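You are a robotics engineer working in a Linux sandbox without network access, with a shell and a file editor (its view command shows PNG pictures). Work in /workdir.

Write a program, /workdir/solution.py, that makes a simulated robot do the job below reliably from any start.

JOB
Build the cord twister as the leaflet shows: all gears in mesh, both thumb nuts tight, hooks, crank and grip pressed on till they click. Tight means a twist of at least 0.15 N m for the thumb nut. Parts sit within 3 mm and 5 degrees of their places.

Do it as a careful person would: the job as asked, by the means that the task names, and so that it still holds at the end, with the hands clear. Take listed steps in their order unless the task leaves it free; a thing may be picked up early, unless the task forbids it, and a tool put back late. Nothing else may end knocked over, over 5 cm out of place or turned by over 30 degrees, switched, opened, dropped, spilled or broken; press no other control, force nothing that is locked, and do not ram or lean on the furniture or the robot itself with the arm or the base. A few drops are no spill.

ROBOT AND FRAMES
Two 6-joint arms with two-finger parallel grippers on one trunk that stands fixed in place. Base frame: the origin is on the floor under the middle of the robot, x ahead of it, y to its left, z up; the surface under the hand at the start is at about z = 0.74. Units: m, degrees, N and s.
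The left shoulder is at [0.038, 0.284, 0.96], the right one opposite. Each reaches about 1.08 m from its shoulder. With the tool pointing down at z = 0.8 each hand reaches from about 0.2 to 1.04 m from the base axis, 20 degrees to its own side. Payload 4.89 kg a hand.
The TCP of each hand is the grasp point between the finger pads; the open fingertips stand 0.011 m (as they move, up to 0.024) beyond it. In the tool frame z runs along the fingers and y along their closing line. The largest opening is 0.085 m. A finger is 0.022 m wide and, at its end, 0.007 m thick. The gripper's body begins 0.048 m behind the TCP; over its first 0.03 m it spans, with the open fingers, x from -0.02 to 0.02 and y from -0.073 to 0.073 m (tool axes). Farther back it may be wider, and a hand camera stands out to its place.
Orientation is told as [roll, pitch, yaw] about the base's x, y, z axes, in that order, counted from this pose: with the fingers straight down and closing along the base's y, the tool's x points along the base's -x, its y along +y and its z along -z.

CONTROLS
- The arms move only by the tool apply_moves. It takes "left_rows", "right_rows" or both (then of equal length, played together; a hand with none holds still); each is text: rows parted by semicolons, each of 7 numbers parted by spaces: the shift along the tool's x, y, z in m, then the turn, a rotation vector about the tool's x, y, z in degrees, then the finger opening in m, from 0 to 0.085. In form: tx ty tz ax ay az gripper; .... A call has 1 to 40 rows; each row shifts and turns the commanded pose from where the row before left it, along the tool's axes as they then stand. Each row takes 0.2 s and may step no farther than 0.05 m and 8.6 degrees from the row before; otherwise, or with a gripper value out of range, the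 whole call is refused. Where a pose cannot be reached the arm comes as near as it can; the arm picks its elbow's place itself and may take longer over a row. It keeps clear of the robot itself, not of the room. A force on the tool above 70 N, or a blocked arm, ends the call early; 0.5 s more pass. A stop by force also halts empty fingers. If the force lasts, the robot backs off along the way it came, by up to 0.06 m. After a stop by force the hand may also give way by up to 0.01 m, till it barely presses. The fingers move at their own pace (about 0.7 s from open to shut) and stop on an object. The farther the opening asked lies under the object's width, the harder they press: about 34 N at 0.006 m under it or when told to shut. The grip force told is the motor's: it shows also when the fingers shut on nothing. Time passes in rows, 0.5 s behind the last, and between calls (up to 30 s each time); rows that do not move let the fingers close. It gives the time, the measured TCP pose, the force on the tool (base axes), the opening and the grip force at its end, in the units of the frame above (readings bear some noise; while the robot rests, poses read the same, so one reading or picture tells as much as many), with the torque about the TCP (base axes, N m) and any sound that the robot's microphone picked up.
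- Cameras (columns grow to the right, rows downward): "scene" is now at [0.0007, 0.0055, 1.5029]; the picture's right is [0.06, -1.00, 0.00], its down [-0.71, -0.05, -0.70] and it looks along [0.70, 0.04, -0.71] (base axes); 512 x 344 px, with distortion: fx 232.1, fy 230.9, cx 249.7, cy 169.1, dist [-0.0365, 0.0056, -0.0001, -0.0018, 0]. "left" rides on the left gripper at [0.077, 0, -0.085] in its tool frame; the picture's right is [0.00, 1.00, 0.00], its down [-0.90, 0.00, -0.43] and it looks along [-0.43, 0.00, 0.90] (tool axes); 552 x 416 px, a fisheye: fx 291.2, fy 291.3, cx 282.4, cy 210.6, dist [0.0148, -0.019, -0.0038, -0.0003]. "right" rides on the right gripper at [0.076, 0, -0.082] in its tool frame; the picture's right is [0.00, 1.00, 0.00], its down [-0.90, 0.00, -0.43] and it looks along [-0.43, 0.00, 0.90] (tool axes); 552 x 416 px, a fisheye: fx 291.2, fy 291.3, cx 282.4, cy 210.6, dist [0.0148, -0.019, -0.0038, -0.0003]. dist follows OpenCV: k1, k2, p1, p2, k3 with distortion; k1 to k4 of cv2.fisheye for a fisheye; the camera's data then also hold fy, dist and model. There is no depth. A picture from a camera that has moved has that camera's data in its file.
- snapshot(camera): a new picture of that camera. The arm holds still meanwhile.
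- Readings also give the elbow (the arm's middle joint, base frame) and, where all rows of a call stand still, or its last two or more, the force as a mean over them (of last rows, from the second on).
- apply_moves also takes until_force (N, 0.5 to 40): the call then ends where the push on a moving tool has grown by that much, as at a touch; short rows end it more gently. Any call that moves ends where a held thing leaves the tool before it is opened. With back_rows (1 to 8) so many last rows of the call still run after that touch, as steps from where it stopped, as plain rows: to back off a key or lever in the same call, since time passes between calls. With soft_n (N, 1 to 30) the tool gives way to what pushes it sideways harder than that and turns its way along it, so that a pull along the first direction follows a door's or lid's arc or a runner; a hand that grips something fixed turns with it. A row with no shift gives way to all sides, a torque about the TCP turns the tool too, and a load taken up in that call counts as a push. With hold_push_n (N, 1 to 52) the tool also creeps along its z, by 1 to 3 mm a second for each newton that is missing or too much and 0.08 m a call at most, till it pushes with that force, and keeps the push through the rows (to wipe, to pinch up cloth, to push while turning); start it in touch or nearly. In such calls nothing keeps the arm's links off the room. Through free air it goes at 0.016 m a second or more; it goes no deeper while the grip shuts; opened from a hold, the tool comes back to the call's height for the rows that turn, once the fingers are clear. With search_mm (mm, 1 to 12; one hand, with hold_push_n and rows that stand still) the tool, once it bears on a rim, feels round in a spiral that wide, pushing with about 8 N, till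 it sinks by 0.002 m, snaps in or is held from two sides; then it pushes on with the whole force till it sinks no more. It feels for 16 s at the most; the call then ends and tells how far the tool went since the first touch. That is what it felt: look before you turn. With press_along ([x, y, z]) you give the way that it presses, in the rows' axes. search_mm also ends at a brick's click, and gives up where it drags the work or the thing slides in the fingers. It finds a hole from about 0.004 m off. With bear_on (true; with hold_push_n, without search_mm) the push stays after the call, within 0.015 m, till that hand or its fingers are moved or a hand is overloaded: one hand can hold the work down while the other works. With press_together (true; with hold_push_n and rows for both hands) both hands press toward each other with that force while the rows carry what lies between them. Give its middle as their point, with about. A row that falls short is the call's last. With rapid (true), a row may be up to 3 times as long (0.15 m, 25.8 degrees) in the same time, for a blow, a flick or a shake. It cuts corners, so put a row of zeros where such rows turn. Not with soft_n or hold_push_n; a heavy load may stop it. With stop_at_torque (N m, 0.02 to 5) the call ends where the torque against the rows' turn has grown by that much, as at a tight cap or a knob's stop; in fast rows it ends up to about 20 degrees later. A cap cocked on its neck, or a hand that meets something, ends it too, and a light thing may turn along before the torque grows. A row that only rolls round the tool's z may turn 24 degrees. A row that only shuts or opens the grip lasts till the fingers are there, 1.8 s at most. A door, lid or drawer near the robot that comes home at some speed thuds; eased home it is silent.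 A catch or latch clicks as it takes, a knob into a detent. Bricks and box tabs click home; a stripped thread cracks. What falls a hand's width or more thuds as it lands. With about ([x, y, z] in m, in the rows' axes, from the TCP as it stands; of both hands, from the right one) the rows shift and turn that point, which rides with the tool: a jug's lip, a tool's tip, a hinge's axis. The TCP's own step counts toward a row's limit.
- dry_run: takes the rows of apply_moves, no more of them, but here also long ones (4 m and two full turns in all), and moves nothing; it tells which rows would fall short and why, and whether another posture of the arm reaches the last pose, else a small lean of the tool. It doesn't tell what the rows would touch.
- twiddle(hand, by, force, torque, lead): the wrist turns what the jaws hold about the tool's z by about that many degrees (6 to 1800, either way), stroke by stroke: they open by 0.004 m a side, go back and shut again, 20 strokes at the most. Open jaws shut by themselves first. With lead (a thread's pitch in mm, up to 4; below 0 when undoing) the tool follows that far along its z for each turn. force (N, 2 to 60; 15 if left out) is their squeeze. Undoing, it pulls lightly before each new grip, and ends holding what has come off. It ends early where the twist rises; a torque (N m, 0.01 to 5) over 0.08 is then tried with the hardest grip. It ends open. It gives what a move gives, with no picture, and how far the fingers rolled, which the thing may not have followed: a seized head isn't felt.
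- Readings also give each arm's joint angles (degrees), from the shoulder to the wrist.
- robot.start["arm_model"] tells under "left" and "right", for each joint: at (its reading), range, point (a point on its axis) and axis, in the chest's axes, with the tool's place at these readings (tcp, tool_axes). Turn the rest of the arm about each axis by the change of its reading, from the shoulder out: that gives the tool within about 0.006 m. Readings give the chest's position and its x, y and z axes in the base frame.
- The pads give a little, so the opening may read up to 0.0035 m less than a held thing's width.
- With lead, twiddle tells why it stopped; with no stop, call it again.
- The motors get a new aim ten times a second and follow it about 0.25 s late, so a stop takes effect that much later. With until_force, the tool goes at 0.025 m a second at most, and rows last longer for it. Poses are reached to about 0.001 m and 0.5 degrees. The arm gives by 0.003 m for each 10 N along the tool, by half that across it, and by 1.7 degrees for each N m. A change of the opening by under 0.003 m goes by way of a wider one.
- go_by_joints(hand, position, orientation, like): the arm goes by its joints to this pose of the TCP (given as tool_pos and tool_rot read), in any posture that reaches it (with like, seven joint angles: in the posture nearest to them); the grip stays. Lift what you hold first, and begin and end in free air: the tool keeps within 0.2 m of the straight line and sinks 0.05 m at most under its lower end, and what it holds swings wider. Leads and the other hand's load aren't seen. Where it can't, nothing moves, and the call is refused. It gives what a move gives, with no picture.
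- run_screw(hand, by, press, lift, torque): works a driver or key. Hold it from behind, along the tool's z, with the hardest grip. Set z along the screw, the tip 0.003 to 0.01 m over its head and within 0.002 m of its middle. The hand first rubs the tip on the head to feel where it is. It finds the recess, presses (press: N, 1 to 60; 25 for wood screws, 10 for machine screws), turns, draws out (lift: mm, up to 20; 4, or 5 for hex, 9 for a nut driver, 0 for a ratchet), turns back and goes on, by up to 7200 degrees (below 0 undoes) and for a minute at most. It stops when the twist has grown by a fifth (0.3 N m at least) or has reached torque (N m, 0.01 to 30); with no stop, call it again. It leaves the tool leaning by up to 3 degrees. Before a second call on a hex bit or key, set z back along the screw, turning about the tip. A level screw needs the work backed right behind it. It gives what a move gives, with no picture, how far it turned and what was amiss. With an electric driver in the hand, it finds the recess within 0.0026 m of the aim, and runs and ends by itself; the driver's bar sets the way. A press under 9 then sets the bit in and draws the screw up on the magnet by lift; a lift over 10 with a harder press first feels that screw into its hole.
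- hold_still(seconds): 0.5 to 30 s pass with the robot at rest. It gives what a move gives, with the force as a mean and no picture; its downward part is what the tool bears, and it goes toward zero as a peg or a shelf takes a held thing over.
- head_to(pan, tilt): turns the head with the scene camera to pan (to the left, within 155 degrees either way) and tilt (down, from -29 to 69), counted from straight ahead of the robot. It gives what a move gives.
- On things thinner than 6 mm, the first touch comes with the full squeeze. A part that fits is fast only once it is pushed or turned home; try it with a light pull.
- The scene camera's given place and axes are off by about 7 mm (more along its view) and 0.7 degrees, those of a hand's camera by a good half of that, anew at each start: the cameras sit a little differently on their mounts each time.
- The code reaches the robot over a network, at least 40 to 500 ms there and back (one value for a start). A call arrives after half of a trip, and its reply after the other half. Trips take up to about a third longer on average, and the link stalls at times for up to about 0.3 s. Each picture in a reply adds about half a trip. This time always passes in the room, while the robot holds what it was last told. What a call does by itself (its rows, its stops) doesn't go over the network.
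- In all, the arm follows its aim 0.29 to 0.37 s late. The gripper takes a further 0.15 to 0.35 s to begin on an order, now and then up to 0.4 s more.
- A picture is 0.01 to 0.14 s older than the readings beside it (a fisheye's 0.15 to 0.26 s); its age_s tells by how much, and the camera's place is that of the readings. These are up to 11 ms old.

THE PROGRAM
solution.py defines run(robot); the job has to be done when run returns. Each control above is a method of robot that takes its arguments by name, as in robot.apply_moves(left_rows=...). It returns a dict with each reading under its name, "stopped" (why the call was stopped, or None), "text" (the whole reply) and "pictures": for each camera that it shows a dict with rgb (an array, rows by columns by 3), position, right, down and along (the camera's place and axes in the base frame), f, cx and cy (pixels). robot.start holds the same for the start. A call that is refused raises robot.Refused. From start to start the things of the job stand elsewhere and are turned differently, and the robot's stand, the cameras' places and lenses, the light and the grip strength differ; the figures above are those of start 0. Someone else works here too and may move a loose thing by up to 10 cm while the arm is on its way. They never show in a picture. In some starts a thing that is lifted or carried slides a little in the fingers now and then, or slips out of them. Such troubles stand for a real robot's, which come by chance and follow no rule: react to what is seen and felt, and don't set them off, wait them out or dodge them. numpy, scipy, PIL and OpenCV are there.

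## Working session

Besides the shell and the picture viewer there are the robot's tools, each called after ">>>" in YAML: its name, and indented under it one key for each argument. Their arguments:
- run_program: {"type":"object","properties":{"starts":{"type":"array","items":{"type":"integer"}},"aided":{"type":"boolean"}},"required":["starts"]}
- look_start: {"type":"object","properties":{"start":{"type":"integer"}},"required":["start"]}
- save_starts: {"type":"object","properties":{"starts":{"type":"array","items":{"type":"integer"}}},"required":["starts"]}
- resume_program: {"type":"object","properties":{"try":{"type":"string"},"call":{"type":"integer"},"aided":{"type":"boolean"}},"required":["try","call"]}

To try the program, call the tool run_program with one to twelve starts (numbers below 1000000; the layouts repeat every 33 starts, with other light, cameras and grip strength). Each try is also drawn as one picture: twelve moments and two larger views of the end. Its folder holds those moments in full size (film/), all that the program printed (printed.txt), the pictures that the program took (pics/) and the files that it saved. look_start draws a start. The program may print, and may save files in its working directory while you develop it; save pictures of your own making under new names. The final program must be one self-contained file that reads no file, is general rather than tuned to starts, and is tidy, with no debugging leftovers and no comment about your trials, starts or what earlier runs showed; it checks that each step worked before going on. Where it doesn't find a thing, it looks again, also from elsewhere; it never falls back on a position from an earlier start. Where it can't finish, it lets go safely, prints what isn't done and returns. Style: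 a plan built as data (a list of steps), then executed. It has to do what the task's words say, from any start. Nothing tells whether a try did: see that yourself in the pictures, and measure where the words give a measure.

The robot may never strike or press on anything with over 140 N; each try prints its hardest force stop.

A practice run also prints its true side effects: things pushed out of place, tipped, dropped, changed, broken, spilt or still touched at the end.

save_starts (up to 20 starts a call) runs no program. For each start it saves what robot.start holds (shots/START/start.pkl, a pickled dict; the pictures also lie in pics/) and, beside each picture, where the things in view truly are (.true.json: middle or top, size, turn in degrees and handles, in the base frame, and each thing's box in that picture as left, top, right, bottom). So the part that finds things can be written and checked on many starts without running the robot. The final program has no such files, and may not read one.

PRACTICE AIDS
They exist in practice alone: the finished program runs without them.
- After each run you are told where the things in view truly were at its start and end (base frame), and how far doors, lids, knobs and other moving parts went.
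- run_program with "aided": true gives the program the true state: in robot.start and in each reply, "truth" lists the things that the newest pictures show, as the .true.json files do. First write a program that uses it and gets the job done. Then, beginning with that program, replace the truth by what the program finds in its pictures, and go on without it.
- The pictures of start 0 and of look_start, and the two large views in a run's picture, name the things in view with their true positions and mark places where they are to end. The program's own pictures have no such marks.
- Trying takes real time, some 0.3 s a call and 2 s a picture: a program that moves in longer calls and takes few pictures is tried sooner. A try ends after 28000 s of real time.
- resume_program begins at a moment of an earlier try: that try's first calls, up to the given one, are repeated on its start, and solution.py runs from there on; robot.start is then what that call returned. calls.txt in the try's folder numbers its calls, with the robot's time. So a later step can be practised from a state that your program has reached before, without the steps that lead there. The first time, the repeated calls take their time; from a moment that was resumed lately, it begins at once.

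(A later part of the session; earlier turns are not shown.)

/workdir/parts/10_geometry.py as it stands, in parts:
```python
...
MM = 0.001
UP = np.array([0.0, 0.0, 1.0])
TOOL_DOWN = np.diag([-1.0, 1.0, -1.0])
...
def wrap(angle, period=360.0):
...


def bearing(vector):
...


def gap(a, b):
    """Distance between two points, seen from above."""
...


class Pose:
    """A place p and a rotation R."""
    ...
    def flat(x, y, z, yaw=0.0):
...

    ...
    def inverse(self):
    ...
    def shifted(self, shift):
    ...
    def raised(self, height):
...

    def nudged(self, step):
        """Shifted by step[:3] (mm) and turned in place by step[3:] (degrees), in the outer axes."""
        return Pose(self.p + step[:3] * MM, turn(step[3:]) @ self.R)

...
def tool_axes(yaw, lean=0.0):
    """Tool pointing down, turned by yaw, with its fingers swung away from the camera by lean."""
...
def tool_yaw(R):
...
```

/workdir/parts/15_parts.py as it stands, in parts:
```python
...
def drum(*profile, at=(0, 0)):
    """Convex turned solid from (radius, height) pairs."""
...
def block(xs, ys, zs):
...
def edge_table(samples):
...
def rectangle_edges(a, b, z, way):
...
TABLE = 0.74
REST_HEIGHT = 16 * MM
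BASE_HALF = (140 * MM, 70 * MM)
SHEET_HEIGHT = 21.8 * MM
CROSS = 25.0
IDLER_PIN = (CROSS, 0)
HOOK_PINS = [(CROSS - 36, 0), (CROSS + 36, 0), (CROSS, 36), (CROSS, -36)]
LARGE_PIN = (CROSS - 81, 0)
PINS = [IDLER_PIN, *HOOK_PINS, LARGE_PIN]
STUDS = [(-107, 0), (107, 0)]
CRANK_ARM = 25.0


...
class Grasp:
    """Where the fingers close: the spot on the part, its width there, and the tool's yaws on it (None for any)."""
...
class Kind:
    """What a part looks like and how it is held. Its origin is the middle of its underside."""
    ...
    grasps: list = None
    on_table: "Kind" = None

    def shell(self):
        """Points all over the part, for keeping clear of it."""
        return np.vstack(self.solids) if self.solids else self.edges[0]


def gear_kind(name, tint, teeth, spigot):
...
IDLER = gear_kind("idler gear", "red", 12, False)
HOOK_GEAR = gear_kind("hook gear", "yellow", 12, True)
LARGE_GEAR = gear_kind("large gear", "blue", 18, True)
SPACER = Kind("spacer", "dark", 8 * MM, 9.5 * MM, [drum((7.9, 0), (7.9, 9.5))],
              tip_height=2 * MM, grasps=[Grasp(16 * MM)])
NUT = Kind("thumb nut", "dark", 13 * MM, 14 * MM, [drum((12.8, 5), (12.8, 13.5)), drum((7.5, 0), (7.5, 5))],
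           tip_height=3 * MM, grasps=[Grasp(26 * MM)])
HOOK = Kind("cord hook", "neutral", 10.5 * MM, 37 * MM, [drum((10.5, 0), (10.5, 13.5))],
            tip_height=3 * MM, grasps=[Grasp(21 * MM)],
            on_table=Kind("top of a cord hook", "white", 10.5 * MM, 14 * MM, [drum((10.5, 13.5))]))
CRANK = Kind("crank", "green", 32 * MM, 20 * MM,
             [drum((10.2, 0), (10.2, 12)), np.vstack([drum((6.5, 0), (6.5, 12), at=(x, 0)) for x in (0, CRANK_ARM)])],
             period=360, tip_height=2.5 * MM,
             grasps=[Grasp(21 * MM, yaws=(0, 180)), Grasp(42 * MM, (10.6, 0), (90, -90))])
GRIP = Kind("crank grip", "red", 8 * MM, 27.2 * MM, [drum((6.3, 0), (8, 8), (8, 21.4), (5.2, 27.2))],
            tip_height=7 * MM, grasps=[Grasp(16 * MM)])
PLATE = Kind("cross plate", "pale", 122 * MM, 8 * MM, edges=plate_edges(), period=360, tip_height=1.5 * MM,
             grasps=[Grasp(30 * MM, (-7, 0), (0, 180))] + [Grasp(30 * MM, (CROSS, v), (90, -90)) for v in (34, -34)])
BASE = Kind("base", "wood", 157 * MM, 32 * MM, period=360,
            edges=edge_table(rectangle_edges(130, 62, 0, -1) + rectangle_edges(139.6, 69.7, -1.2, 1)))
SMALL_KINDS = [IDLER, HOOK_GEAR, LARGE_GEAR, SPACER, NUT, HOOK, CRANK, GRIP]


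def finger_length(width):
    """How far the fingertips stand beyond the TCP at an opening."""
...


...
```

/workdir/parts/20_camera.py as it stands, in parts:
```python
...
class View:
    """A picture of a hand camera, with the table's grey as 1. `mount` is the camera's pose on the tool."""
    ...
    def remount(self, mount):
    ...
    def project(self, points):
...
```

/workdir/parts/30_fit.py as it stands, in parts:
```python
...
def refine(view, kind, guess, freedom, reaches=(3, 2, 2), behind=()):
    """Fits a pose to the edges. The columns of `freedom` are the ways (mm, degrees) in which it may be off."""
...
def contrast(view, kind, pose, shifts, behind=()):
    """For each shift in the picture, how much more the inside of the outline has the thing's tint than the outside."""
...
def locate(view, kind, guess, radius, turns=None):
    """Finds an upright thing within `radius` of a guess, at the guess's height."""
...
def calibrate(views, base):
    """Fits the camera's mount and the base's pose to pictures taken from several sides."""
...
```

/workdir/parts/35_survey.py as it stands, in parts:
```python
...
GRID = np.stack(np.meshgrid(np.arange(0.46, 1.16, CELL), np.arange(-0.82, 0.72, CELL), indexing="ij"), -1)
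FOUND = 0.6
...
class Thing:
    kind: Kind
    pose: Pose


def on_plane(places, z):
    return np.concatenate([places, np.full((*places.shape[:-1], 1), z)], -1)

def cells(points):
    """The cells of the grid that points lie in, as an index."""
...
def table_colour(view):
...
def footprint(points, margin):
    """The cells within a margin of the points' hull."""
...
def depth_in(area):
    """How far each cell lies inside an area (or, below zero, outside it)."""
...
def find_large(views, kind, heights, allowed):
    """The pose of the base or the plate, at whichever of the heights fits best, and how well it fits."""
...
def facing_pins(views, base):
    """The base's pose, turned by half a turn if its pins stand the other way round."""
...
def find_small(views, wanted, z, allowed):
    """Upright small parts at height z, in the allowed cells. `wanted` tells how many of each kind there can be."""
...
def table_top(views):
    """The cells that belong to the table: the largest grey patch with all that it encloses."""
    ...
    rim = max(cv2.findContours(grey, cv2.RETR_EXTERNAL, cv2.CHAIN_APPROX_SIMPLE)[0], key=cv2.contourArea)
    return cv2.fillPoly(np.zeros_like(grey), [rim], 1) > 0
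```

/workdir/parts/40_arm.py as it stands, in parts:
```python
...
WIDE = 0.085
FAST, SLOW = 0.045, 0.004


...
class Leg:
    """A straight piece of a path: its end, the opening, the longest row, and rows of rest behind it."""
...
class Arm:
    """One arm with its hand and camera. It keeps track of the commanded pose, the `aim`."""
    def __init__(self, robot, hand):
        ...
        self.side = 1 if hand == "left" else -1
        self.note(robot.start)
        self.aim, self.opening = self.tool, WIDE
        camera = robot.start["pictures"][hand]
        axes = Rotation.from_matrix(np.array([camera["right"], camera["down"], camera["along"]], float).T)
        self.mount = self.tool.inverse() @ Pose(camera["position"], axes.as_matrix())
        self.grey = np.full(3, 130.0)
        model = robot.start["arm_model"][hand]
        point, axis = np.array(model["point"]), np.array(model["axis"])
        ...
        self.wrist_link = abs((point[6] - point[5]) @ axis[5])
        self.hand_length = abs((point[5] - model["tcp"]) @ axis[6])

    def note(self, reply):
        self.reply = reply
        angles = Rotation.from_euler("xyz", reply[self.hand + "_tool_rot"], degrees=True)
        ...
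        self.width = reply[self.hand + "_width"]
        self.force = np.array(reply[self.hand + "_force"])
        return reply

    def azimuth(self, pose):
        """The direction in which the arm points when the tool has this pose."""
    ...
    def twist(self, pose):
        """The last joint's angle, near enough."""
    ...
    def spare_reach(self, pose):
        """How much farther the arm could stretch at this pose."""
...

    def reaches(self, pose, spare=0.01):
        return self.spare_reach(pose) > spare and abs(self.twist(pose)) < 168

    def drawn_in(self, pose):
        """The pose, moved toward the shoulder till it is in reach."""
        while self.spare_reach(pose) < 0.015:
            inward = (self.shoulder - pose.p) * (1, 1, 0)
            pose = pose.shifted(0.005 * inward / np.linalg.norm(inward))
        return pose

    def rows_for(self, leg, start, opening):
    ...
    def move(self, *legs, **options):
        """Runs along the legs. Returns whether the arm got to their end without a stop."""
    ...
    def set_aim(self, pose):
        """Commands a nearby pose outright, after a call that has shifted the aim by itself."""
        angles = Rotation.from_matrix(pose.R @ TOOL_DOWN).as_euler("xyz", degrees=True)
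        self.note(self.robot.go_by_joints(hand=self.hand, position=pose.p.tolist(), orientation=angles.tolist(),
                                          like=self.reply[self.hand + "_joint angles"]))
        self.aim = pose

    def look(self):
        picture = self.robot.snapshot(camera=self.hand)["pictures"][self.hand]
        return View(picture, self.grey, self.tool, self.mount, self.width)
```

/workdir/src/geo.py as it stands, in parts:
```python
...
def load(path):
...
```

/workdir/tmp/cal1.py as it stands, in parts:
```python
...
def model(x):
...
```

View /workdir/tmp/m.png

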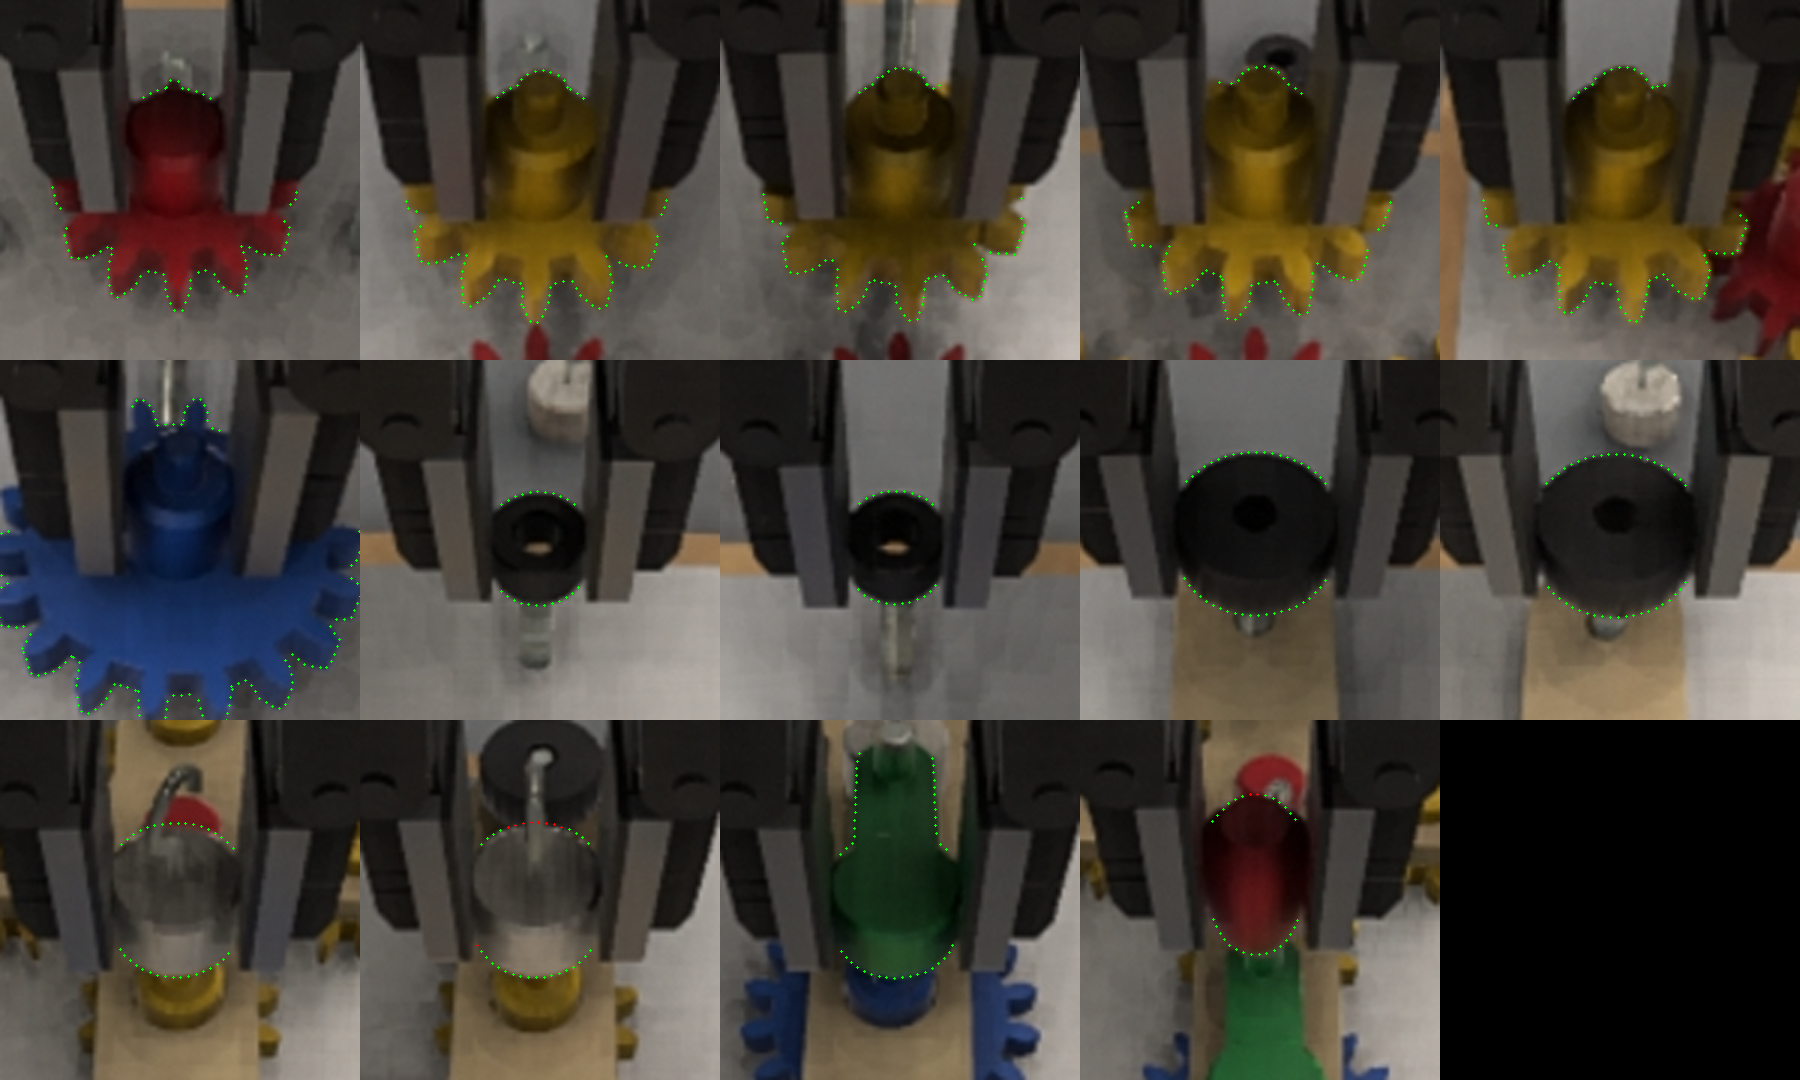

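```bash
cd /workdir; python3 - <<'E'
import re
def sub(f,a,b):
    s=open(f).read(); assert s.count(a)==1,(f,a,s.count(a)); open(f,'w').write(s.replace(a,b))
f='parts/15_parts.py'
sub(f,'''    on_table: "Kind" = None

    def shell(self):
        """Points all over the part, for keeping clear of it."""
        return np.vstack(self.solids) if self.solids else self.edges[0]
''','''    on_table: "Kind" = None
    trimmings: list = field(default_factory=list)

    def shell(self):
        """Points all over the part, for keeping clear of it."""
        return np.vstack((self.solids or [self.edges[0]]) + self.trimmings)
''')
sub(f,'''[drum((7.9, 0), (7.9, 9.5))],''','''[drum((7.4, 0), (7.9, 0.5), (7.9, 9), (7.4, 9.5))],''')
sub(f,'''            tip_height=3 * MM, grasps=[Grasp(21 * MM)],
''','''            tip_height=3 * MM, grasps=[Grasp(21 * MM)], trimmings=[drum((9, 28), (5, 37))],
''')
sub(f,'''             period=360, tip_height=2.5 * MM,
''','''             period=360, tip_height=2.5 * MM, trimmings=[drum((3, 20), at=(CRANK_ARM, 0))],
''')
sub(f,'for v in (34, -34)])','for v in (36, -36)])')
sub(f,'''BASE = Kind("base", "wood", 157 * MM, 32 * MM, period=360,
            edges=edge_table(rectangle_edges(130, 62, 0, -1) + rectangle_edges(139.6, 69.7, -1.2, 1)))
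SMALL_KINDS = [IDLER, HOOK_GEAR, LARGE_GEAR, SPACER, NUT, HOOK, CRANK, GRIP]
''','''PLATE_REST = Kind("rest of the plate", "pale", 98 * MM, REST_HEIGHT, edges=edge_table(rectangle_edges(97, 24, 16, 1)))
BASE = Kind("base", "wood", 157 * MM, 32 * MM, period=360, tip_height=2 * MM,
            edges=edge_table(rectangle_edges(130, 62, 0, -1) + rectangle_edges(139.6, 69.7, -1.2, 1)),
            trimmings=[drum((3, 12), at=pin) for pin in PINS] + [drum((3, 31.2), at=stud) for stud in STUDS],
            grasps=[Grasp((b - a + 5.5) * MM, ((a + b) / 2, 0), (90, -90)) for a, b in zip(PIN_ROW, PIN_ROW[1:])])
''')
sub(f,'''BASE_HALF = (140 * MM, 70 * MM)
''','')
sub(f,'''CRANK_ARM = 25.0
''','''PIN_ROW = sorted(u for u, v in PINS + STUDS if v == 0)
CRANK_ARM = 25.0
''')
s=open(f).read()
i=s.index('def finger_length')
grip=s[i:]; open(f,'w').write(s[:i])
open('parts/17_gripper.py','w').write('# ------------------------------------------------------------------ the gripper\n\n'+grip.rstrip()+'''


def clearance(tool, shut, opening, points):
    """The least distance from points to the hand, with its fingers anywhere between two widths."""
    x, y, z = (tool.inverse()(points) / MM).T
    above_tips = finger_length(shut) / MM - z
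    half_x = np.interp(above_tips, (0, 38, 70, 100, 105), (11, 12, 20, 20, 58))
    outer = np.minimum(opening / 2 / MM + np.interp(above_tips, (0, 6, 7, 46, 95), (7.5, 7.5, 13, 32, 60)), 75)
    inner = np.where(above_tips < 65, shut / 2 / MM, 0)
    fingers = np.max([np.abs(x) - half_x, np.abs(y) - outer, inner - np.abs(y), -3 * above_tips], 0)
    camera = np.max([np.abs(x - 78) - 17, np.abs(y) - 25, z + 84], 0)
    return min(fingers.min(), camera.min()) * MM


''')
f='parts/35_survey.py'
sub(f,'''    return cv2.fillPoly(np.zeros_like(grey), [rim], 1) > 0
''','''    top = np.pad(cv2.fillPoly(np.zeros_like(grey), [rim], 1), 40)
    return cv2.morphologyEx(top, cv2.MORPH_CLOSE, np.ones((35, 35), np.uint8))[40:-40, 40:-40] > 0
''')
sub(f,'''    kind: Kind
    pose: Pose
''','''    kind: Kind
    pose: Pose

    def shell(self):
        return self.pose(self.kind.shell())
''')
f='parts/40_arm.py'
sub(f,'''FAST, SLOW = 0.045, 0.004
''','''FAST, SLOW, CREEP = 0.045, 0.004, 0.0015
HIGHEST_WORK = TABLE + 0.14
TWIST_LIMIT = 165.0
''')
sub(f,'''        self.note(robot.start)
        self.aim, self.opening = self.tool, WIDE
''','''        self.snapped = False
        self.note(robot.start)
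        self.aim, self.opening = self.tool, WIDE
''')
sub(f,'''        self.grey = np.full(3, 130.0)
''','''        self.grey = table_colour(View(camera, 1.0, self.tool, self.mount, self.width))
''')
sub(f,'''        self.hand_length = abs((point[5] - model["tcp"]) @ axis[6])
''','''        self.hand_length = abs((point[5] - model["tcp"]) @ axis[6])
        self.radius = next(r for r in np.arange(1.2, 0.5, -MM)
                           if self.reaches(Pose((self.shoulder[0] + r, self.shoulder[1], TABLE), TOOL_DOWN)))
''')
sub(f,'''        self.force = np.array(reply[self.hand + "_force"])
        return reply
''','''        self.snapped |= "snap" in reply["text"]
''')
sub(f,'''    def reaches(self, pose, spare=0.01):
        return self.spare_reach(pose) > spare and abs(self.twist(pose)) < 168

    def drawn_in(self, pose):
        """The pose, moved toward the shoulder till it is in reach."""
        while self.spare_reach(pose) < 0.015:
            inward = (self.shoulder - pose.p) * (1, 1, 0)
            pose = pose.shifted(0.005 * inward / np.linalg.norm(inward))
        return pose
''','''    def reaches(self, pose):
        """Whether the tool can stand at this pose, and at all working heights above it."""
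        return self.spare_reach(pose.at_level(HIGHEST_WORK)) > 0.005 and abs(self.twist(pose)) < TWIST_LIMIT

    def covers(self, points, spare=0.0):
        """Which points the tool can reach while it points straight down."""
        return np.linalg.norm(np.asarray(points)[..., :2] - self.shoulder[:2], axis=-1) < self.radius - spare

    def yaws_at(self, point):
        """The tool's yaws that the wrist allows at a point."""
        return self.azimuth(Pose(point, TOOL_DOWN)) + np.arange(-140, 141, 10)

    def inward(self, pose, distance):
        way = (self.shoulder - pose.p) * (1, 1, 0)
        return pose.shifted(distance * way / np.linalg.norm(way))

    def drawn_in(self, pose):
        """The pose, moved toward the shoulder till it is in reach."""
        while self.spare_reach(pose) < 0.015:
            pose = self.inward(pose, 0.005)
        return pose

    def tucked(self, pose):
        """The pose, or if it leans far out, moved in to where the wrist can turn any way."""
        beyond = gap(pose.p, self.shoulder) - self.radius + 0.03
        return self.inward(pose, beyond) if beyond > 0 and pose.tilt < 176 else pose
''')
sub(f,'''        self.note(self.robot.go_by_joints(hand=self.hand, position=pose.p.tolist(), orientation=angles.tolist(),
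                                          like=self.reply[self.hand + "_joint angles"]))
        self.aim = pose
''','''        try:
            self.note(self.robot.go_by_joints(hand=self.hand, position=pose.p.tolist(), orientation=angles.tolist(),
                                              like=self.reply[self.hand + "_joint angles"]))
            self.aim = pose
        except self.robot.Refused:
            self.aim = self.tool
''')
sub('parts/10_geometry.py','''    def nudged(self, step):''','''    def at_level(self, z):
        return self.raised(z - self.p[2])

    def nudged(self, step):''')
E
cat > parts/18_plan.py <<'E'
# ------------------------------------------------------------------ the leaflet

@dataclass(eq=False)
class Step:
    """One part to fit: its spot and level on the base, how far above that it meets its pin (mm), how it is made
    fast, and the earlier step whose part it meshes with or sits on."""
    kind: Kind
    spot: tuple
    level: float
    entry: float
    finish: str = "rest"
    mate: "Step" = None


IDLER_STEP = Step(IDLER, IDLER_PIN, 0, 12)
HOOK_GEAR_STEPS = [Step(HOOK_GEAR, pin, 0, 12, mate=IDLER_STEP) for pin in HOOK_PINS]
CRANK_STEP = Step(CRANK, LARGE_PIN, 22.7, 7.3, "click")
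PLAN = [
    IDLER_STEP,
    *HOOK_GEAR_STEPS,
    Step(LARGE_GEAR, LARGE_PIN, 0, 12, mate=HOOK_GEAR_STEPS[0]),
    *[Step(SPACER, stud, 0, 31.2) for stud in STUDS],
    Step(PLATE, (0, 0), 9.5, 21.7),
    *[Step(NUT, stud, 17.5, 13.7, "screw") for stud in STUDS],
    *[Step(HOOK, pin, 22.7, 7.3, "click") for pin in HOOK_PINS],
    CRANK_STEP,
    Step(GRIP, (LARGE_PIN[0] + CRANK_ARM, 0), 34.7, 7.5, "click", CRANK_STEP),
]
THREAD_PITCH = 1.0
THREAD_START = 5.8 * MM
NUT_TORQUE = 0.25


E
cat > parts/50_bench.py <<'E'


# ------------------------------------------------------------------ what stands where, and how to get at it

TAKE_GAP, LEAVE_GAP = 14 * MM, 8 * MM
LEANS = range(0, 41, 4)


class Trouble(Exception):
    """Something went otherwise than planned. `stale` tells that things may no longer be where they were seen."""

    def __init__(self, text, stale=True):
        super().__init__(text)
        self.stale = stale


@dataclass(eq=False)
class Hold:
    """A way for an arm to hold a thing. `in_hand` is the thing's pose in the tool's axes."""
    arm: Arm
    thing: Thing
    grasp: Grasp
    yaw: float
    lean: float
    merit: float = 0.0
    in_hand: Pose = None

    def tool(self):
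        """The tool's pose for taking the thing. Leaning fingers take it near their lower corner."""
        kind, pose = self.thing.kind, self.thing.pose
        axes = tool_axes(self.yaw + (pose.yaw if self.grasp.yaws else 0), self.lean)
        touch = np.array([7 * MM * min(1, self.lean / 20), 0, finger_length(self.grasp.width)])
        height = kind.tip_height + (11 * MM - touch[0]) * math.sin(math.radians(self.lean))
        return Pose(pose((self.grasp.spot[0] * MM, self.grasp.spot[1] * MM, height)) - axes @ touch, axes)

    def tool_to_place(self, pose):
        return pose @ self.in_hand.inverse()

    def turned_to(self, point, yaw):
        """The held thing's upright pose at a point, when the tool has this yaw."""
        return Pose.flat(*point, yaw - tool_yaw(self.in_hand.inverse().R))


def ease(arm, tool, room):
    """How good a pose of the tool is, by the room round the hand and the wrist's twist."""
    return min(room, 10 * MM) / MM + 10 * min(room / MM - 2, 0) - 0.006 * abs(arm.twist(tool))


class Bench:
    """The table with the base, the parts fitted to it (by step, in its axes) and the loose parts."""

    def __init__(self, arms):
        self.arms = arms
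        self.table = self.base = self.rest = None
        self.loose, self.fitted = [], {}

    def steps_left(self):
        return [step for step in PLAN if step not in self.fitted]

    def place(self, step):
        return self.base.pose @ self.fitted[step]

    def seat(self, step):
        if step.finish == "click" and step.mate in self.fitted:
            spot = np.subtract((*step.spot, step.level), (*step.mate.spot, step.mate.level))
            return self.place(step.mate) @ Pose(spot * MM)
        return self.base.pose @ Pose(np.array([*step.spot, step.level]) * MM)

    def things(self):
        fitted = [Thing(step.kind, self.place(step)) for step in self.fitted]
        return [thing for thing in (self.base, self.rest, *fitted, *self.loose) if thing]

    def obstacles(self, near, without=None):
        points = np.vstack([thing.shell() for thing in self.things() if thing is not without])
        return np.vstack([points[np.linalg.norm(points - near, axis=1) < 0.2], near - UP])

    def carry_level(self):
        """The TCP's height at which a carried part clears everything."""
        return max([TABLE + 0.053] + [thing.pose.p[2] + thing.kind.height for thing in self.things()]) + 0.048

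    def read_survey(self, views):
        """Takes the loose parts from pictures of the whole table."""
        kinds = [step.kind for step in self.steps_left()]
        allowed = (depth_in(self.table) > -6 * MM) & ~footprint(self.base.shell(), 4 * MM)
        self.loose = []
        if PLATE in kinds:
            pose, quality = find_large(views, PLATE, (TABLE + REST_HEIGHT, TABLE), allowed)
            if quality > FOUND:
                self.loose.append(Thing(PLATE, pose))
                allowed &= ~footprint(pose(block((-121, 121), (-15, 15), [0])), 4 * MM)
                if not self.rest and pose.p[2] > TABLE + REST_HEIGHT / 2:
                    self.rest = Thing(PLATE_REST, pose.at_level(TABLE))
        self.loose += find_small(views, {kind: kinds.count(kind) for kind in kinds if kind is not PLATE}, TABLE, allowed)

    def holds(self, thing, grasps, leans):
        """The ways to take a thing, each with the least lean that reaches it."""
        points = self.obstacles(thing.pose.p, thing)
        for arm in self.arms:
            for grasp in grasps:
                for yaw in grasp.yaws or arm.yaws_at(thing.pose.p):
                    ways = (Hold(arm, thing, grasp, yaw, lean) for lean in leans)
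                    hold = next((way for way in ways if arm.reaches(way.tool())), None)
                    if hold:
                        room = clearance(hold.tool(), grasp.width, grasp.width + TAKE_GAP, points)
                        hold.merit = ease(arm, hold.tool(), room) - 0.2 * hold.lean - 3 * (grasp is not grasps[0])
                        hold.in_hand = hold.tool().inverse() @ thing.pose
                        yield hold

    def direct_holds(self, step, thing):
        """The upright holds with which a thing can go straight to its seat."""
        for hold in self.holds(thing, thing.kind.grasps[:1], [0]):
            tool = hold.tool_to_place(self.seat(step))
            if hold.arm.reaches(tool) if hold.grasp.yaws else hold.arm.covers(tool.p):
                yield hold

    def choose(self, step, busy):
        """The best hold on a part for a step, and whether it takes the part straight to its seat."""
        parts = [thing for thing in self.loose if thing.kind is step.kind]
        worth = lambda hold: hold.merit + (hold.arm is busy) - 5 * gap(hold.thing.pose.p, self.seat(step).p)
        direct = [hold for part in parts for hold in self.direct_holds(step, part)]
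        if direct and max(hold.merit for hold in direct) > -10:
            return max(direct, key=worth), True
        others = [hold for part in parts for hold in self.holds(part, step.kind.grasps, LEANS)]
        if not others:
            raise Trouble(f"no {step.kind.name} is seen within reach")
        best = max(others + direct, key=lambda hold: worth(hold) + 5 * (hold in direct))
        return best, best in direct

    def placings(self, hold, point, yaws, opening):
        """The held thing's upright poses at a point, for those of the tool's yaws that reach, each with its merit."""
        points = self.obstacles(point)
        for yaw in yaws:
            pose = hold.turned_to(point, yaw)
            tool = hold.tool_to_place(pose)
            if hold.arm.reaches(tool):
                yield pose, ease(hold.arm, tool, clearance(tool, hold.grasp.width, opening, points))

    def fitting_yaw(self, step, hold):
        """The tool's yaw at the seat: the fingers have room, and the camera is on the side of the mate."""
        seat = self.seat(step)
        if hold.grasp.yaws:
            return tool_yaw(hold.tool_to_place(seat).R)

        def worth(option):
            camera_side = hold.tool_to_place(option[0]).R[:, 0]
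            to_mate = self.place(step.mate).p - seat.p if step.mate else -camera_side
            return option[1] + 3 * math.cos(math.radians(bearing(camera_side) - bearing(to_mate)))

        options = list(self.placings(hold, seat.p, hold.arm.yaws_at(seat.p), hold.grasp.width + LEAVE_GAP))
        if not options:
            raise Trouble(f"the seat of the {step.kind.name} is out of reach", stale=False)
        return tool_yaw(hold.tool_to_place(max(options, key=worth)[0]).R)

    def goal(self, step, hold, yaw, offset=0.0):
        """The tool's pose with the held part on its seat. A gear is turned into mesh, and then by `offset` teeth."""
        seat, period = self.seat(step), step.kind.period
        pose = seat if hold.grasp.yaws else hold.turned_to(seat.p, yaw)
        if step.mate and period:
            mate = self.place(step.mate)
            line = bearing(seat.p - mate.p)
            in_mesh = line + 180 - period * (0.5 - offset - (line - mate.yaw) / step.mate.kind.period)
            pose = pose @ Pose.flat(0, 0, 0, wrap(in_mesh - pose.yaw, period))
        return hold.tool_to_place(pose)

    def free_place(self, hold, step=None, keep_out=False):
        """A pose on the table for the held thing, if possible one from which it can go straight to a step's seat."""
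        kind, arm = hold.thing.kind, hold.arm
        taken = np.any([footprint(thing.shell(), 0) for thing in self.things()], 0) | keep_out
        room = depth_in(self.table & ~taken)
        spots = on_plane(GRID[::5, ::5].reshape(-1, 2), TABLE)
        spots = spots[arm.covers(spots, 0.02) & (room[cells(spots)] > 0.01)]
        aim = self.seat(step).p if step else arm.tool.p
        takers = [other for other in self.arms if step and other.covers(aim)] or [arm]
        handy = np.any([other.covers(spots, 0.02) for other in takers], 0)
        turns = np.arange(0, 360, 15) if hold.grasp.yaws else [0]
        rim = kind.shell()[cv2.convexHull(kind.shell()[:, :2].astype(np.float32), returnPoints=False)[:, 0]]
        rim = np.vstack([rim * share for share in (0, 0.33, 0.67, 1)])
        margin = np.array([room[cells(spots[:, None] + Pose.flat(0, 0, 0, yaw)(rim))].min(1) for yaw in turns])
        worth = np.minimum(margin, 0.04) - 0.05 * np.linalg.norm(spots - aim, axis=1) + 0.1 * handy - (margin < 5 * MM)
        fallback = None
        for k in np.argsort(-worth, axis=None)[:400]:
            which, spot = np.unravel_index(k, worth.shape)
            turned = hold.tool_to_place(Pose.flat(*spots[spot], turns[which]))
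            yaws = [tool_yaw(turned.R)] if hold.grasp.yaws else arm.yaws_at(spots[spot])[::2]
            options = self.placings(hold, spots[spot], yaws, hold.grasp.width + LEAVE_GAP)
            pose, merit = max(options, key=lambda option: option[1], default=(None, -99))
            if merit > 2 and margin[which, spot] >= 5 * MM:
                fallback = fallback or pose
                if not step or any(way.merit > 2 for way in self.direct_holds(step, Thing(kind, pose))):
                    return pose
        if not fallback:
            raise Trouble(f"there is no free place for the {kind.name}")
        return fallback

    def lane(self, shift):
        """The cells that the base sweeps when it is shifted."""
        return footprint(np.vstack([self.base.shell(), self.base.shell() + shift]), 12 * MM)

    def in_lane(self, lane):
        return [thing for thing in (self.rest, *self.loose) if thing and lane[cells(thing.shell())].any()]

    def needed_shift(self):
        """None if all the seats are in reach; else the shift of the base that brings them there at the least effort."""
        steps = self.steps_left()
        seats = np.array([self.seat(step).p for step in steps])
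        if np.any([arm.covers(seats, 3 * MM) for arm in self.arms], 0).all():
            return None
        shifts = on_plane(np.stack(np.meshgrid(*[np.arange(-0.2, 0.2, 0.01)] * 2), -1).reshape(-1, 2), 0)
        covered = np.array([arm.covers(seats + shifts[:, None], 14 * MM) for arm in self.arms])
        effort = np.linalg.norm(shifts, axis=1)
        for part in self.loose:
            its_seats = covered[:, :, [step.kind is part.kind for step in steps]]
            takers = np.array([arm.covers(part.pose.p) for arm in self.arms])
            effort += 0.008 * (1 - its_seats[takers].any(0).mean(1))
        on_table = depth_in(self.table)[cells(self.base.shell()[::10] + shifts[:, None])].min(1) > 0
        options = []
        for k in sorted(np.flatnonzero(covered.any(0).all(1) & on_table), key=effort.__getitem__)[:150]:
            in_the_way = self.in_lane(self.lane(shifts[k]))
            if self.rest not in in_the_way:
                options.append((effort[k] + sum(0.1 if t.kind is PLATE else 0.02 for t in in_the_way), k))
        if not options:
            raise Trouble("the base cannot be brought within reach")
        return shifts[min(options)[1]]
E
cat > parts/60_build.py <<'E'


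# ------------------------------------------------------------------ the work

SURVEY_POINTS = [(0.68, 0.46, 0), (0.86, 0.46, 15), (0.86, 0.15, 15), (0.68, 0.15, 0)]
CALIBRATION_VIEWS = [(-110, 0, 0.2), (-45, 25, 0.2), (0, 0, 0.17), (45, -10, 0.24), (110, 10, 0.2)]
HOVER = 0.05
SEATED = 3 * MM
TRIES = 10


class Builder:
    """Does the steps, one arm at a time, while the other waits at its side."""

    def __init__(self, robot):
        self.robot = robot
        self.arms = [Arm(robot, "left"), Arm(robot, "right")]
        self.bench = Bench(self.arms)
        self.busy, self.load = self.arms[1], None
        self.surveys, self.calibrated, self.stale = 0, False, True

    # ---- moving

    def go(self, *legs, **options):
        """Moves the busy arm. Returns whether it got to the end; a part that has left the hand is trouble."""
        arrived = self.busy.move(*legs, **options)
        if self.load and abs(self.busy.width - self.load.grasp.width) > 5 * MM:
            lost, self.load = self.load, None
            raise Trouble(f"the {lost.thing.kind.name} slipped from the fingers")
        return arrived

    def travel(self, arm, goal, opening=None):
        """Up, across and down to the goal."""
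        if arm is not self.busy:
            self.park()
            self.busy = arm
        level = self.bench.carry_level()
        start, end = (pose.at_level(max(pose.p[2], level)) for pose in (arm.aim, goal))
        legs = [Leg(start, step=0.02, rest=1), Leg(arm.tucked(start), opening), Leg(arm.tucked(end)), Leg(end),
                Leg(goal, step=0.02)]
        if not self.go(*legs):
            raise Trouble(f"the {arm.hand} arm was stopped on its way")
        arm.set_aim(goal)

    def park(self):
        self.travel(self.busy, Pose((0.55, 0.5 * self.busy.side, TABLE + 0.26), TOOL_DOWN))

    # ---- looking

    def survey(self):
        """Looks over the whole table with both hands, each time from other points, and notes where things are."""
        bench, views = self.bench, {}
        yaw, shift = ((0, 0), (25, 0.03), (-25, -0.03))[self.surveys % 3]
        self.surveys += 1
        for arm in sorted(self.arms, key=lambda arm: arm is not self.busy):
            views[arm] = []
            if not self.calibrated and arm is self.busy:
                self.clear_the_middle()
            for x, y, lean in SURVEY_POINTS:
                pose = arm.drawn_in(Pose((x + shift, arm.side * y - 0.04, TABLE + 0.26), tool_axes(yaw, lean)))
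                if views[arm]:
                    self.go(Leg(pose, rest=2))
                else:
                    self.travel(arm, pose, None if self.load and self.load.arm is arm else WIDE)
                views[arm].append(arm.look())
        every = [view for arm in views for view in views[arm]]
        bench.table = table_top(every)
        pose, quality = find_large(every, BASE, [TABLE + SHEET_HEIGHT], bench.table)
        if quality < 0.4:
            raise Trouble("the base is not seen")
        if self.calibrated:
            pose = min(pose, pose @ Pose.flat(0, 0, 0, 180), key=lambda p: abs(wrap(p.yaw - bench.base.pose.yaw)))
        else:
            pose = self.calibrate_cameras(pose)
            for arm in views:
                for view in views[arm]:
                    view.remount(arm.mount)
            bench.table = table_top(every)
        bench.base = Thing(BASE, pose)
        bench.read_survey(every)
        self.stale = False

    def clear_the_middle(self):
        for arm in self.arms:
            if arm is not self.busy:
                arm.move(Leg(Pose((0.55, 0.5 * arm.side, TABLE + 0.26), TOOL_DOWN)))

    def calibrate_cameras(self, base):
        """Finds how each camera sits on its hand, from pictures of the base. Returns the base's pose."""
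        every = []
        for arm in sorted(self.arms, key=lambda arm: arm is not self.busy):
            views = []
            for yaw, lean, distance in CALIBRATION_VIEWS:
                axes = tool_axes(arm.azimuth(Pose(base.p, TOOL_DOWN)) + yaw, lean)
                pose = arm.drawn_in(Pose(base.p - axes @ (arm.mount.p + distance * np.array([-0.25, 0, 0.968])), axes))
                if views:
                    self.go(Leg(pose, rest=2))
                else:
                    self.travel(arm, pose)
                views.append(arm.look())
            mount, base, quality = calibrate(views, base)
            if quality < FOUND:
                raise Trouble("the pictures of the base do not agree")
            arm.mount = mount
            every += views
        self.calibrated = True
        return facing_pins(every, base)

    def see_base(self, view, behind=()):
        base = self.bench.base
        pose, quality = refine(view, BASE, base.pose, np.diag([3.0, 3, 0, 0, 0, 2]), (6, 4, 3, 2), behind)
        if quality < FOUND:
            raise Trouble("the base is not where it was")
        base.pose = pose

    def see_load(self, view):
        """Notes how the part sits in the fingers. Returns the solids that it hides the table with."""
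        hold, kind = self.load, self.load.thing.kind
        axes, expected = view.tool.R, view.tool @ hold.in_hand

        def fit(drop, tilt, reaches):
            freedom = np.zeros((6, 5))
            freedom[:3, :3] = np.c_[3 * axes[:, 0], 0.5 * axes[:, 1], drop * UP]
            freedom[3:, 3:] = np.c_[tilt * axes[:, 1], 3 * bool(kind.period) * UP]
            return refine(view, kind, expected, freedom, reaches)

        pose, quality = fit(*((1.0, 2.0) if kind is PLATE else (0.05, 0.3)), (4, 3, 2))
        if quality < FOUND or np.linalg.norm(pose.p - expected.p) > 1.5 * MM:
            slid, slid_quality = fit(3.0, 6.0, (12, 8, 5, 3, 2))
            pose, quality = (slid, slid_quality) if slid_quality > quality - 0.05 else (pose, quality)
        if quality > 0.4:
            hold.in_hand = view.tool.inverse() @ pose
        return [(view.tool @ hold.in_hand)(solid) for solid in kind.solids or PLATE_BLOCKS]

    def see_on_pin(self, view, kind, guess, heights=(0,), behind=()):
        """Fits a part that sits on its pin, turned a little from the guess, at one of the heights above it."""
        middle = guess.p + UP * kind.height / 2
        shifts = view.project(middle + np.outer(heights, UP)) - view.project(middle)
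        turns = np.arange(-15, 16, 2) if kind.period and kind is not PLATE else [0]
        scores = np.array([contrast(view, kind, guess @ Pose.flat(0, 0, 0, yaw), shifts, behind) for yaw in turns])
        yaw, height = np.unravel_index(np.argmax(scores), scores.shape)
        freedom = np.diag([0.3, 0.3, 2.0 if len(heights) > 1 else 0, 0, 0, 4.0 * bool(kind.period)])
        return refine(view, kind, guess @ Pose.flat(0, 0, heights[height], turns[yaw]), freedom, (3, 2), behind)

    def note_fitted(self, step, pose):
        self.bench.fitted[step] = self.bench.base.pose.inverse() @ Pose.flat(*self.bench.seat(step).p, pose.yaw)

    # ---- taking and leaving

    def take(self, hold):
        arm, thing, kind, width = hold.arm, hold.thing, hold.thing.kind, hold.grasp.width
        self.travel(arm, hold.tool().raised(HOVER - kind.tip_height), width + TAKE_GAP)
        looks = kind.on_table or kind
        pose, quality = locate(arm.look(), looks, thing.pose, 10 * MM, None if kind.solids else [0])
        if quality < FOUND:
            raise Trouble(f"the {kind.name} is not where it was")
        moved, thing.pose = gap(pose.p, thing.pose.p), pose
        tool = hold.tool()
        if moved > 6 * MM or arm.spare_reach(tool.at_level(HIGHEST_WORK)) < 0:
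            raise Trouble(f"the {kind.name} has shifted", stale=False)
        self.go(Leg(tool.raised(kind.height - kind.tip_height + 4 * MM), step=0.01))
        if not self.go(Leg(tool, step=SLOW, rest=1), until_force=6) and arm.tool.p[2] > tool.p[2] + 2 * MM:
            raise Trouble(f"the fingers met something over the {kind.name}")
        self.go(Leg(arm.aim, 0.0, rest=2))
        if abs(arm.width - width) > 3.5 * MM:
            self.go(Leg(arm.aim, width + TAKE_GAP, rest=2))
            raise Trouble(f"the fingers did not close on the {kind.name}")
        in_hand = arm.tool.inverse() @ pose
        off_middle = in_hand((hold.grasp.spot[0] * MM, hold.grasp.spot[1] * MM, 0))[1]
        hold.in_hand, self.load = in_hand.shifted((0, -off_middle, 0)), hold
        if thing in self.bench.loose:
            self.bench.loose.remove(thing)

    def let_go(self):
        """Takes the push off the part and opens the fingers. Returns where the part was left."""
        arm, hold = self.busy, self.load
        pose = arm.tool @ hold.in_hand
        self.load = None
        self.go(Leg(arm.aim.at_level(max(arm.aim.p[2], arm.tool.p[2]))))
        self.go(Leg(arm.aim, hold.grasp.width + LEAVE_GAP, rest=2))
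        return Pose.flat(*pose.p, pose.yaw)

    def lift_off(self, height):
        self.go(Leg(self.busy.aim.raised(0.012), step=0.006), Leg(self.busy.aim.raised(height), step=0.015, rest=2))

    def set_down(self, step=None, keep_out=False):
        hold, arm = self.load, self.busy
        tool = hold.tool_to_place(self.bench.free_place(hold, step, keep_out))
        self.travel(arm, tool.raised(0.04))
        self.go(Leg(tool.raised(6 * MM), step=SLOW), Leg(tool.raised(-2 * MM), step=CREEP), until_force=4)
        if arm.tool.p[2] > tool.p[2] + 6 * MM:
            raise Trouble(f"the place for the {hold.thing.kind.name} is not free")
        self.bench.loose.append(Thing(hold.thing.kind, self.let_go().at_level(TABLE)))
        self.lift_off(0.03)

    # ---- the steps

    def bring_base_within_reach(self):
        """If a seat is too far for both arms, clears a lane and slides the base along it by two of its pins."""
        bench = self.bench
        shift = bench.needed_shift()
        if shift is None:
            return
        lane = bench.lane(shift)
        for part in bench.in_lane(lane):
            self.take(self.best(bench.holds(part, part.kind.grasps, LEANS), part))
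            self.set_down(keep_out=lane)
        holds = [hold for hold in bench.holds(bench.base, BASE.grasps, [0]) if hold.arm.reaches(hold.tool().shifted(shift))]
        for hold in holds:
            hold.merit -= 0.1 * abs(hold.grasp.spot[0])
        self.take(self.best(holds, bench.base))
        try:
            self.go(Leg(self.busy.aim.shifted(shift), step=SLOW, rest=2), until_force=25)
        finally:
            if self.load:
                bench.base.pose = self.let_go().at_level(TABLE + SHEET_HEIGHT)
        self.lift_off(HOVER)
        self.see_base(self.busy.look())

    @staticmethod
    def best(holds, thing):
        hold = max(holds, key=lambda hold: hold.merit, default=None)
        if not hold:
            raise Trouble(f"the {thing.kind.name} is out of reach")
        return hold

    def fetch(self, step):
        """Gets a part into a hand that reaches its seat, if need be by way of a place on the table."""
        for _ in range(4):
            hold, direct = self.bench.choose(step, self.busy)
            self.take(hold)
            if direct:
                return
            self.set_down(step)
        raise Trouble(f"the {step.kind.name} cannot be brought to its seat")

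    def line_up(self, step, yaw, offset):
        """Looks at the part in the hand, the base and the mate. Returns the tool's pose with the part seated."""
        view = self.busy.look()
        hidden = self.see_load(view)
        self.see_base(view, hidden)
        if step.mate:
            pose, quality = self.see_on_pin(view, step.mate.kind, self.bench.place(step.mate), behind=hidden)
            if quality > 0.5:
                self.note_fitted(step.mate, pose)
        goal = self.bench.goal(step, self.load, yaw, offset)
        if goal.tilt < 170:
            raise Trouble(f"the {step.kind.name} has tipped in the fingers", stale=False)
        return goal

    def press(self, force, **options):
        arm = self.busy
        self.go(Leg(arm.aim, rest=4), hold_push_n=force, **options)
        arm.aim = arm.tool

    def lower(self, step, goal):
        """Lowers the part onto its pin, feeling for the hole if it stops on top. Returns whether it went home."""
        arm, entry = self.busy, step.entry * MM
        home = THREAD_START if step.finish == "screw" else 0.0
        left = lambda: arm.tool.p[2] - goal.p[2] - home
        arm.snapped = False
        self.go(Leg(goal.raised(entry + 5 * MM), step=SLOW, rest=2))
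        self.go(Leg(goal.raised(home - 3 * MM), step=CREEP, rest=1), until_force=9)
        if left() > SEATED and not arm.snapped:
            self.press(10, search_mm=3)
        if step.finish != "click":
            return left() < SEATED
        for force in (13, 18):
            if not arm.snapped and left() < SEATED + MM:
                self.press(force)
        return arm.snapped or left() < SEATED and self.holds_against_a_pull()

    def holds_against_a_pull(self):
        start = self.busy.aim
        fast = not self.go(Leg(start.raised(7 * MM), step=MM), until_force=4)
        if fast:
            self.go(Leg(start, step=CREEP), until_force=9)
        return fast

    def insert(self, step):
        arm, bench = self.busy, self.bench
        yaw = bench.fitting_yaw(step, self.load)
        self.travel(arm, bench.goal(step, self.load, yaw).at_level(bench.carry_level()))
        goal = self.line_up(step, yaw, 0)
        for offset in (0, 0, 0.2, -0.2):
            above = goal.raised((step.entry + 10) * MM)
            self.go(Leg(arm.aim.at_level(max(arm.aim.p[2], above.p[2])), step=SLOW), Leg(above, step=0.008))
            arm.set_aim(above)
            goal = self.line_up(step, yaw, offset)
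            if self.lower(step, goal):
                return
        raise Trouble(f"the {step.kind.name} does not go onto its seat", stale=False)

    def tighten(self, step):
        """Turns the nut that rests on its stud down till it takes the torque."""
        arm, yaw = self.busy, tool_yaw(self.busy.aim.R)
        for _ in range(6):
            arm.set_aim(Pose(self.bench.seat(step).p + UP * (5.5 * MM + finger_length(2 * NUT.radius)), tool_axes(yaw)))
            arm.note(self.robot.twiddle(hand=arm.hand, by=1800, force=15, torque=NUT_TORQUE, lead=THREAD_PITCH))
            stop, arm.aim, arm.opening = arm.reply["stopped"] or "", arm.tool, arm.width
            yaw = tool_yaw(arm.tool.R)
            if "torque asked" in stop:
                return
            if "nothing" in stop:
                break
            self.see_base(arm.look())
        raise Trouble("the thumb nut does not get tight")

    def check_seated(self, step, left_at):
        """Looks at the part after the hand has left it."""
        view = self.busy.look()
        self.see_base(view)
        seat = self.bench.seat(step)
        heights = np.arange(-2, step.entry + 2, 1.0) * MM
        pose, quality = self.see_on_pin(view, step.kind, Pose.flat(*seat.p, left_at.yaw), heights)
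        self.note_fitted(step, pose if quality > 0.5 else left_at)
        return pose.p[2] - seat.p[2], quality

    def fit(self, step):
        self.bring_base_within_reach()
        self.fetch(step)
        self.insert(step)
        left_at = self.let_go()
        if step.finish == "screw":
            self.tighten(step)
        self.lift_off(0.045)
        self.check_seated(step, left_at)

    def put_away(self):
        if self.load:
            self.set_down()

    def carry_out(self, step):
        """Does a step. After trouble it frees the hand, looks again and starts the step anew."""
        for attempt in range(TRIES):
            try:
                if self.load and self.stale and attempt % 2 == 0:
                    self.survey()
                self.put_away()
                if self.stale:
                    self.survey()
                self.fit(step)
                return True
            except Trouble as trouble:
                print(f"{step.kind.name}: {trouble}")
                self.stale |= trouble.stale
        return False

    def withdraw(self):
        try:
            self.put_away()
            self.park()
        except Trouble as trouble:
            print(trouble)


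def run(robot):
    builder = Builder(robot)
    for step in PLAN:
        if not builder.carry_out(step):
            break
    builder.withdraw()
    missing = [step.kind.name for step in builder.bench.steps_left()]
    print("Not fitted: " + ", ".join(missing) if missing else "The cord twister is built.")
E
python3 - <<'E'
def sub(f,a,b):
    s=open(f).read(); assert s.count(a)==1,(f,a,s.count(a)); open(f,'w').write(s.replace(a,b))
sub('/workdir/parts/15_parts.py','PLATE_REST = Kind(','PLATE_BLOCKS = [block((-121, 121), (-15, 15), (0, 8)), block((CROSS - 15, CROSS + 15), (-52, 52), (0, 8))]\nPLATE_REST = Kind(')
sub('/workdir/parts/50_bench.py','pose(block((-121, 121), (-15, 15), [0]))','pose(PLATE_BLOCKS[0])')
E
grep -n "twiddle" -A12 runs/012_start0/texts.txt | sed -n 1,60p; python3 -c "
import pickle; st=pickle.load(open('/workdir/shots/0/start.pkl','rb')); print(st.keys()); print(st['text'][:300]); print(st['arm_model']['left']['range'])"
```

```text
885:#145 twiddle {'hand': 'right', 'by': 1800, 'force': 15, 'torque': 0.25, 'lead': 1.0}
886-time_s: 379.8
887-right_tool_pos: [0.7782, 0.0576, 0.8176]
888-right_tool_rot: [0.8, 0.2, -129.5]
889-right_force: [0.1, -0.2, -0.1]
890-right_mean force: [0.11, 0.17, -0.09]
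891-right_wrist_torque: [0.04, 0.01, 0.05]
892-right_width: 0.0394
893-right_grasp_force: 0.1
894-fingers rolled: 1120.0
895-strokes: 7
896-
897:#147 twiddle {'hand': 'right', 'by': 1800, 'force': 15, 'torque': 0.25, 'lead': 1.0}
898-time_s: 409.3
899-right_tool_pos: [0.7779, 0.0579, 0.8206]
900-right_tool_rot: [0.2, -0.7, -44.4]
901-right_force: [-0.2, -0.6, 1.3]
902-right_mean force: [0.2, 0.24, 0.9]
903-right_wrist_torque: [-0.01, 0.02, 0.0]
904-right_width: 0.0
905-right_grasp_force: 27.3
906-fingers rolled: 78.0
907-strokes: 2
908-stopped: the grip shut on nothing
909-
--
987:#161 twiddle {'hand': 'right', 'by': 1800, 'force': 15, 'torque': 0.25, 'lead': 1.0}
988-time_s: 498.8
989-right_tool_pos: [0.7774, -0.1554, 0.8114]
990-right_tool_rot: [0.4, -0.4, -139.4]
991-right_force: [-0.6, 0.3, -0.8]
992-right_mean force: [0.01, 0.04, 0.12]
993-right_wrist_torque: [0.02, 0.03, 0.02]
994-right_width: 0.0389
995-right_grasp_force: 0.0
996-fingers rolled: 950.0
997-strokes: 6
998-
999:#163 twiddle {'hand': 'right', 'by': 1800, 'force': 15, 'torque': 0.25, 'lead': 1.0}
1000-time_s: 564.6
1001-right_tool_pos: [0.7773, -0.1562, 0.81]
1002-right_tool_rot: [0.0, -0.4, -138.7]
1003-right_force: [-0.8, -0.2, 0.0]
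1004-right_mean force: [-0.63, -0.11, -0.01]
1005-right_wrist_torque: [-0.01, 0.01, -0.01]
1006-right_width: 0.0389
1007-right_grasp_force: 0.0
1008-fingers rolled: 900.0
1009-strokes: 6
1010-
1011:#165 twiddle {'hand': 'right', 'by': 1800, 'force': 15, 'torque': 0.25, 'lead': 1.0}
1012-time_s: 602.4
1013-right_tool_pos: [0.7763, -0.1563, 0.81]
1014-right_tool_rot: [-0.8, -0.1, -59.8]
1015-right_force: [0.6, 0.3, 0.7]
1016-right_mean force: [-0.3, 0.06, 0.12]
1017-right_wrist_torque: [0.01, -0.03, 0.01]
1018-right_width: 0.0389
1019-right_grasp_force: 0.1
1020-fingers rolled: 302.0
dict_keys(['stopped', 'text', 'time_s', 'left_tool_pos', 'left_tool_rot', 'left_force', 'left_wrist_torque', 'left_width', 'left_grasp_force', 'left_joint angles', 'left_elbow', 'right_tool_pos', 'right_tool_rot', 'right_force', 'right_wrist_torque', 'right_width', 'right_grasp_force', 'right_joint angles', 'right_elbow', 'chest position', 'chest axes', 'head pan, tilt', 'pictures', 'arm_model'])
time_s: 0.0
left_tool_pos: [0.6496, 0.1876, 1.0104]
left_tool_rot: [0.0, 0.0, 0.0]
left_force: [-1.1, -0.8, 0.3]
left_wrist_torque: [0.02, -0.03, -0.02]
left_width: 0.085
left_grasp_force: 0.1
left_joint angles: [9.3, 19.6, 0.0, 86.4, 106.0, 90.0, 9.3]
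left_elbow: [0.2008, 0.389, 1.3615]
right_tool_
[[-170.0, 170.0], [-95.0, 112.0], [0.0, 0.0], [2.0, 164.0], [-66.0, 273.0], [-170.0, 170.0], [-175.0, 175.0]]
```

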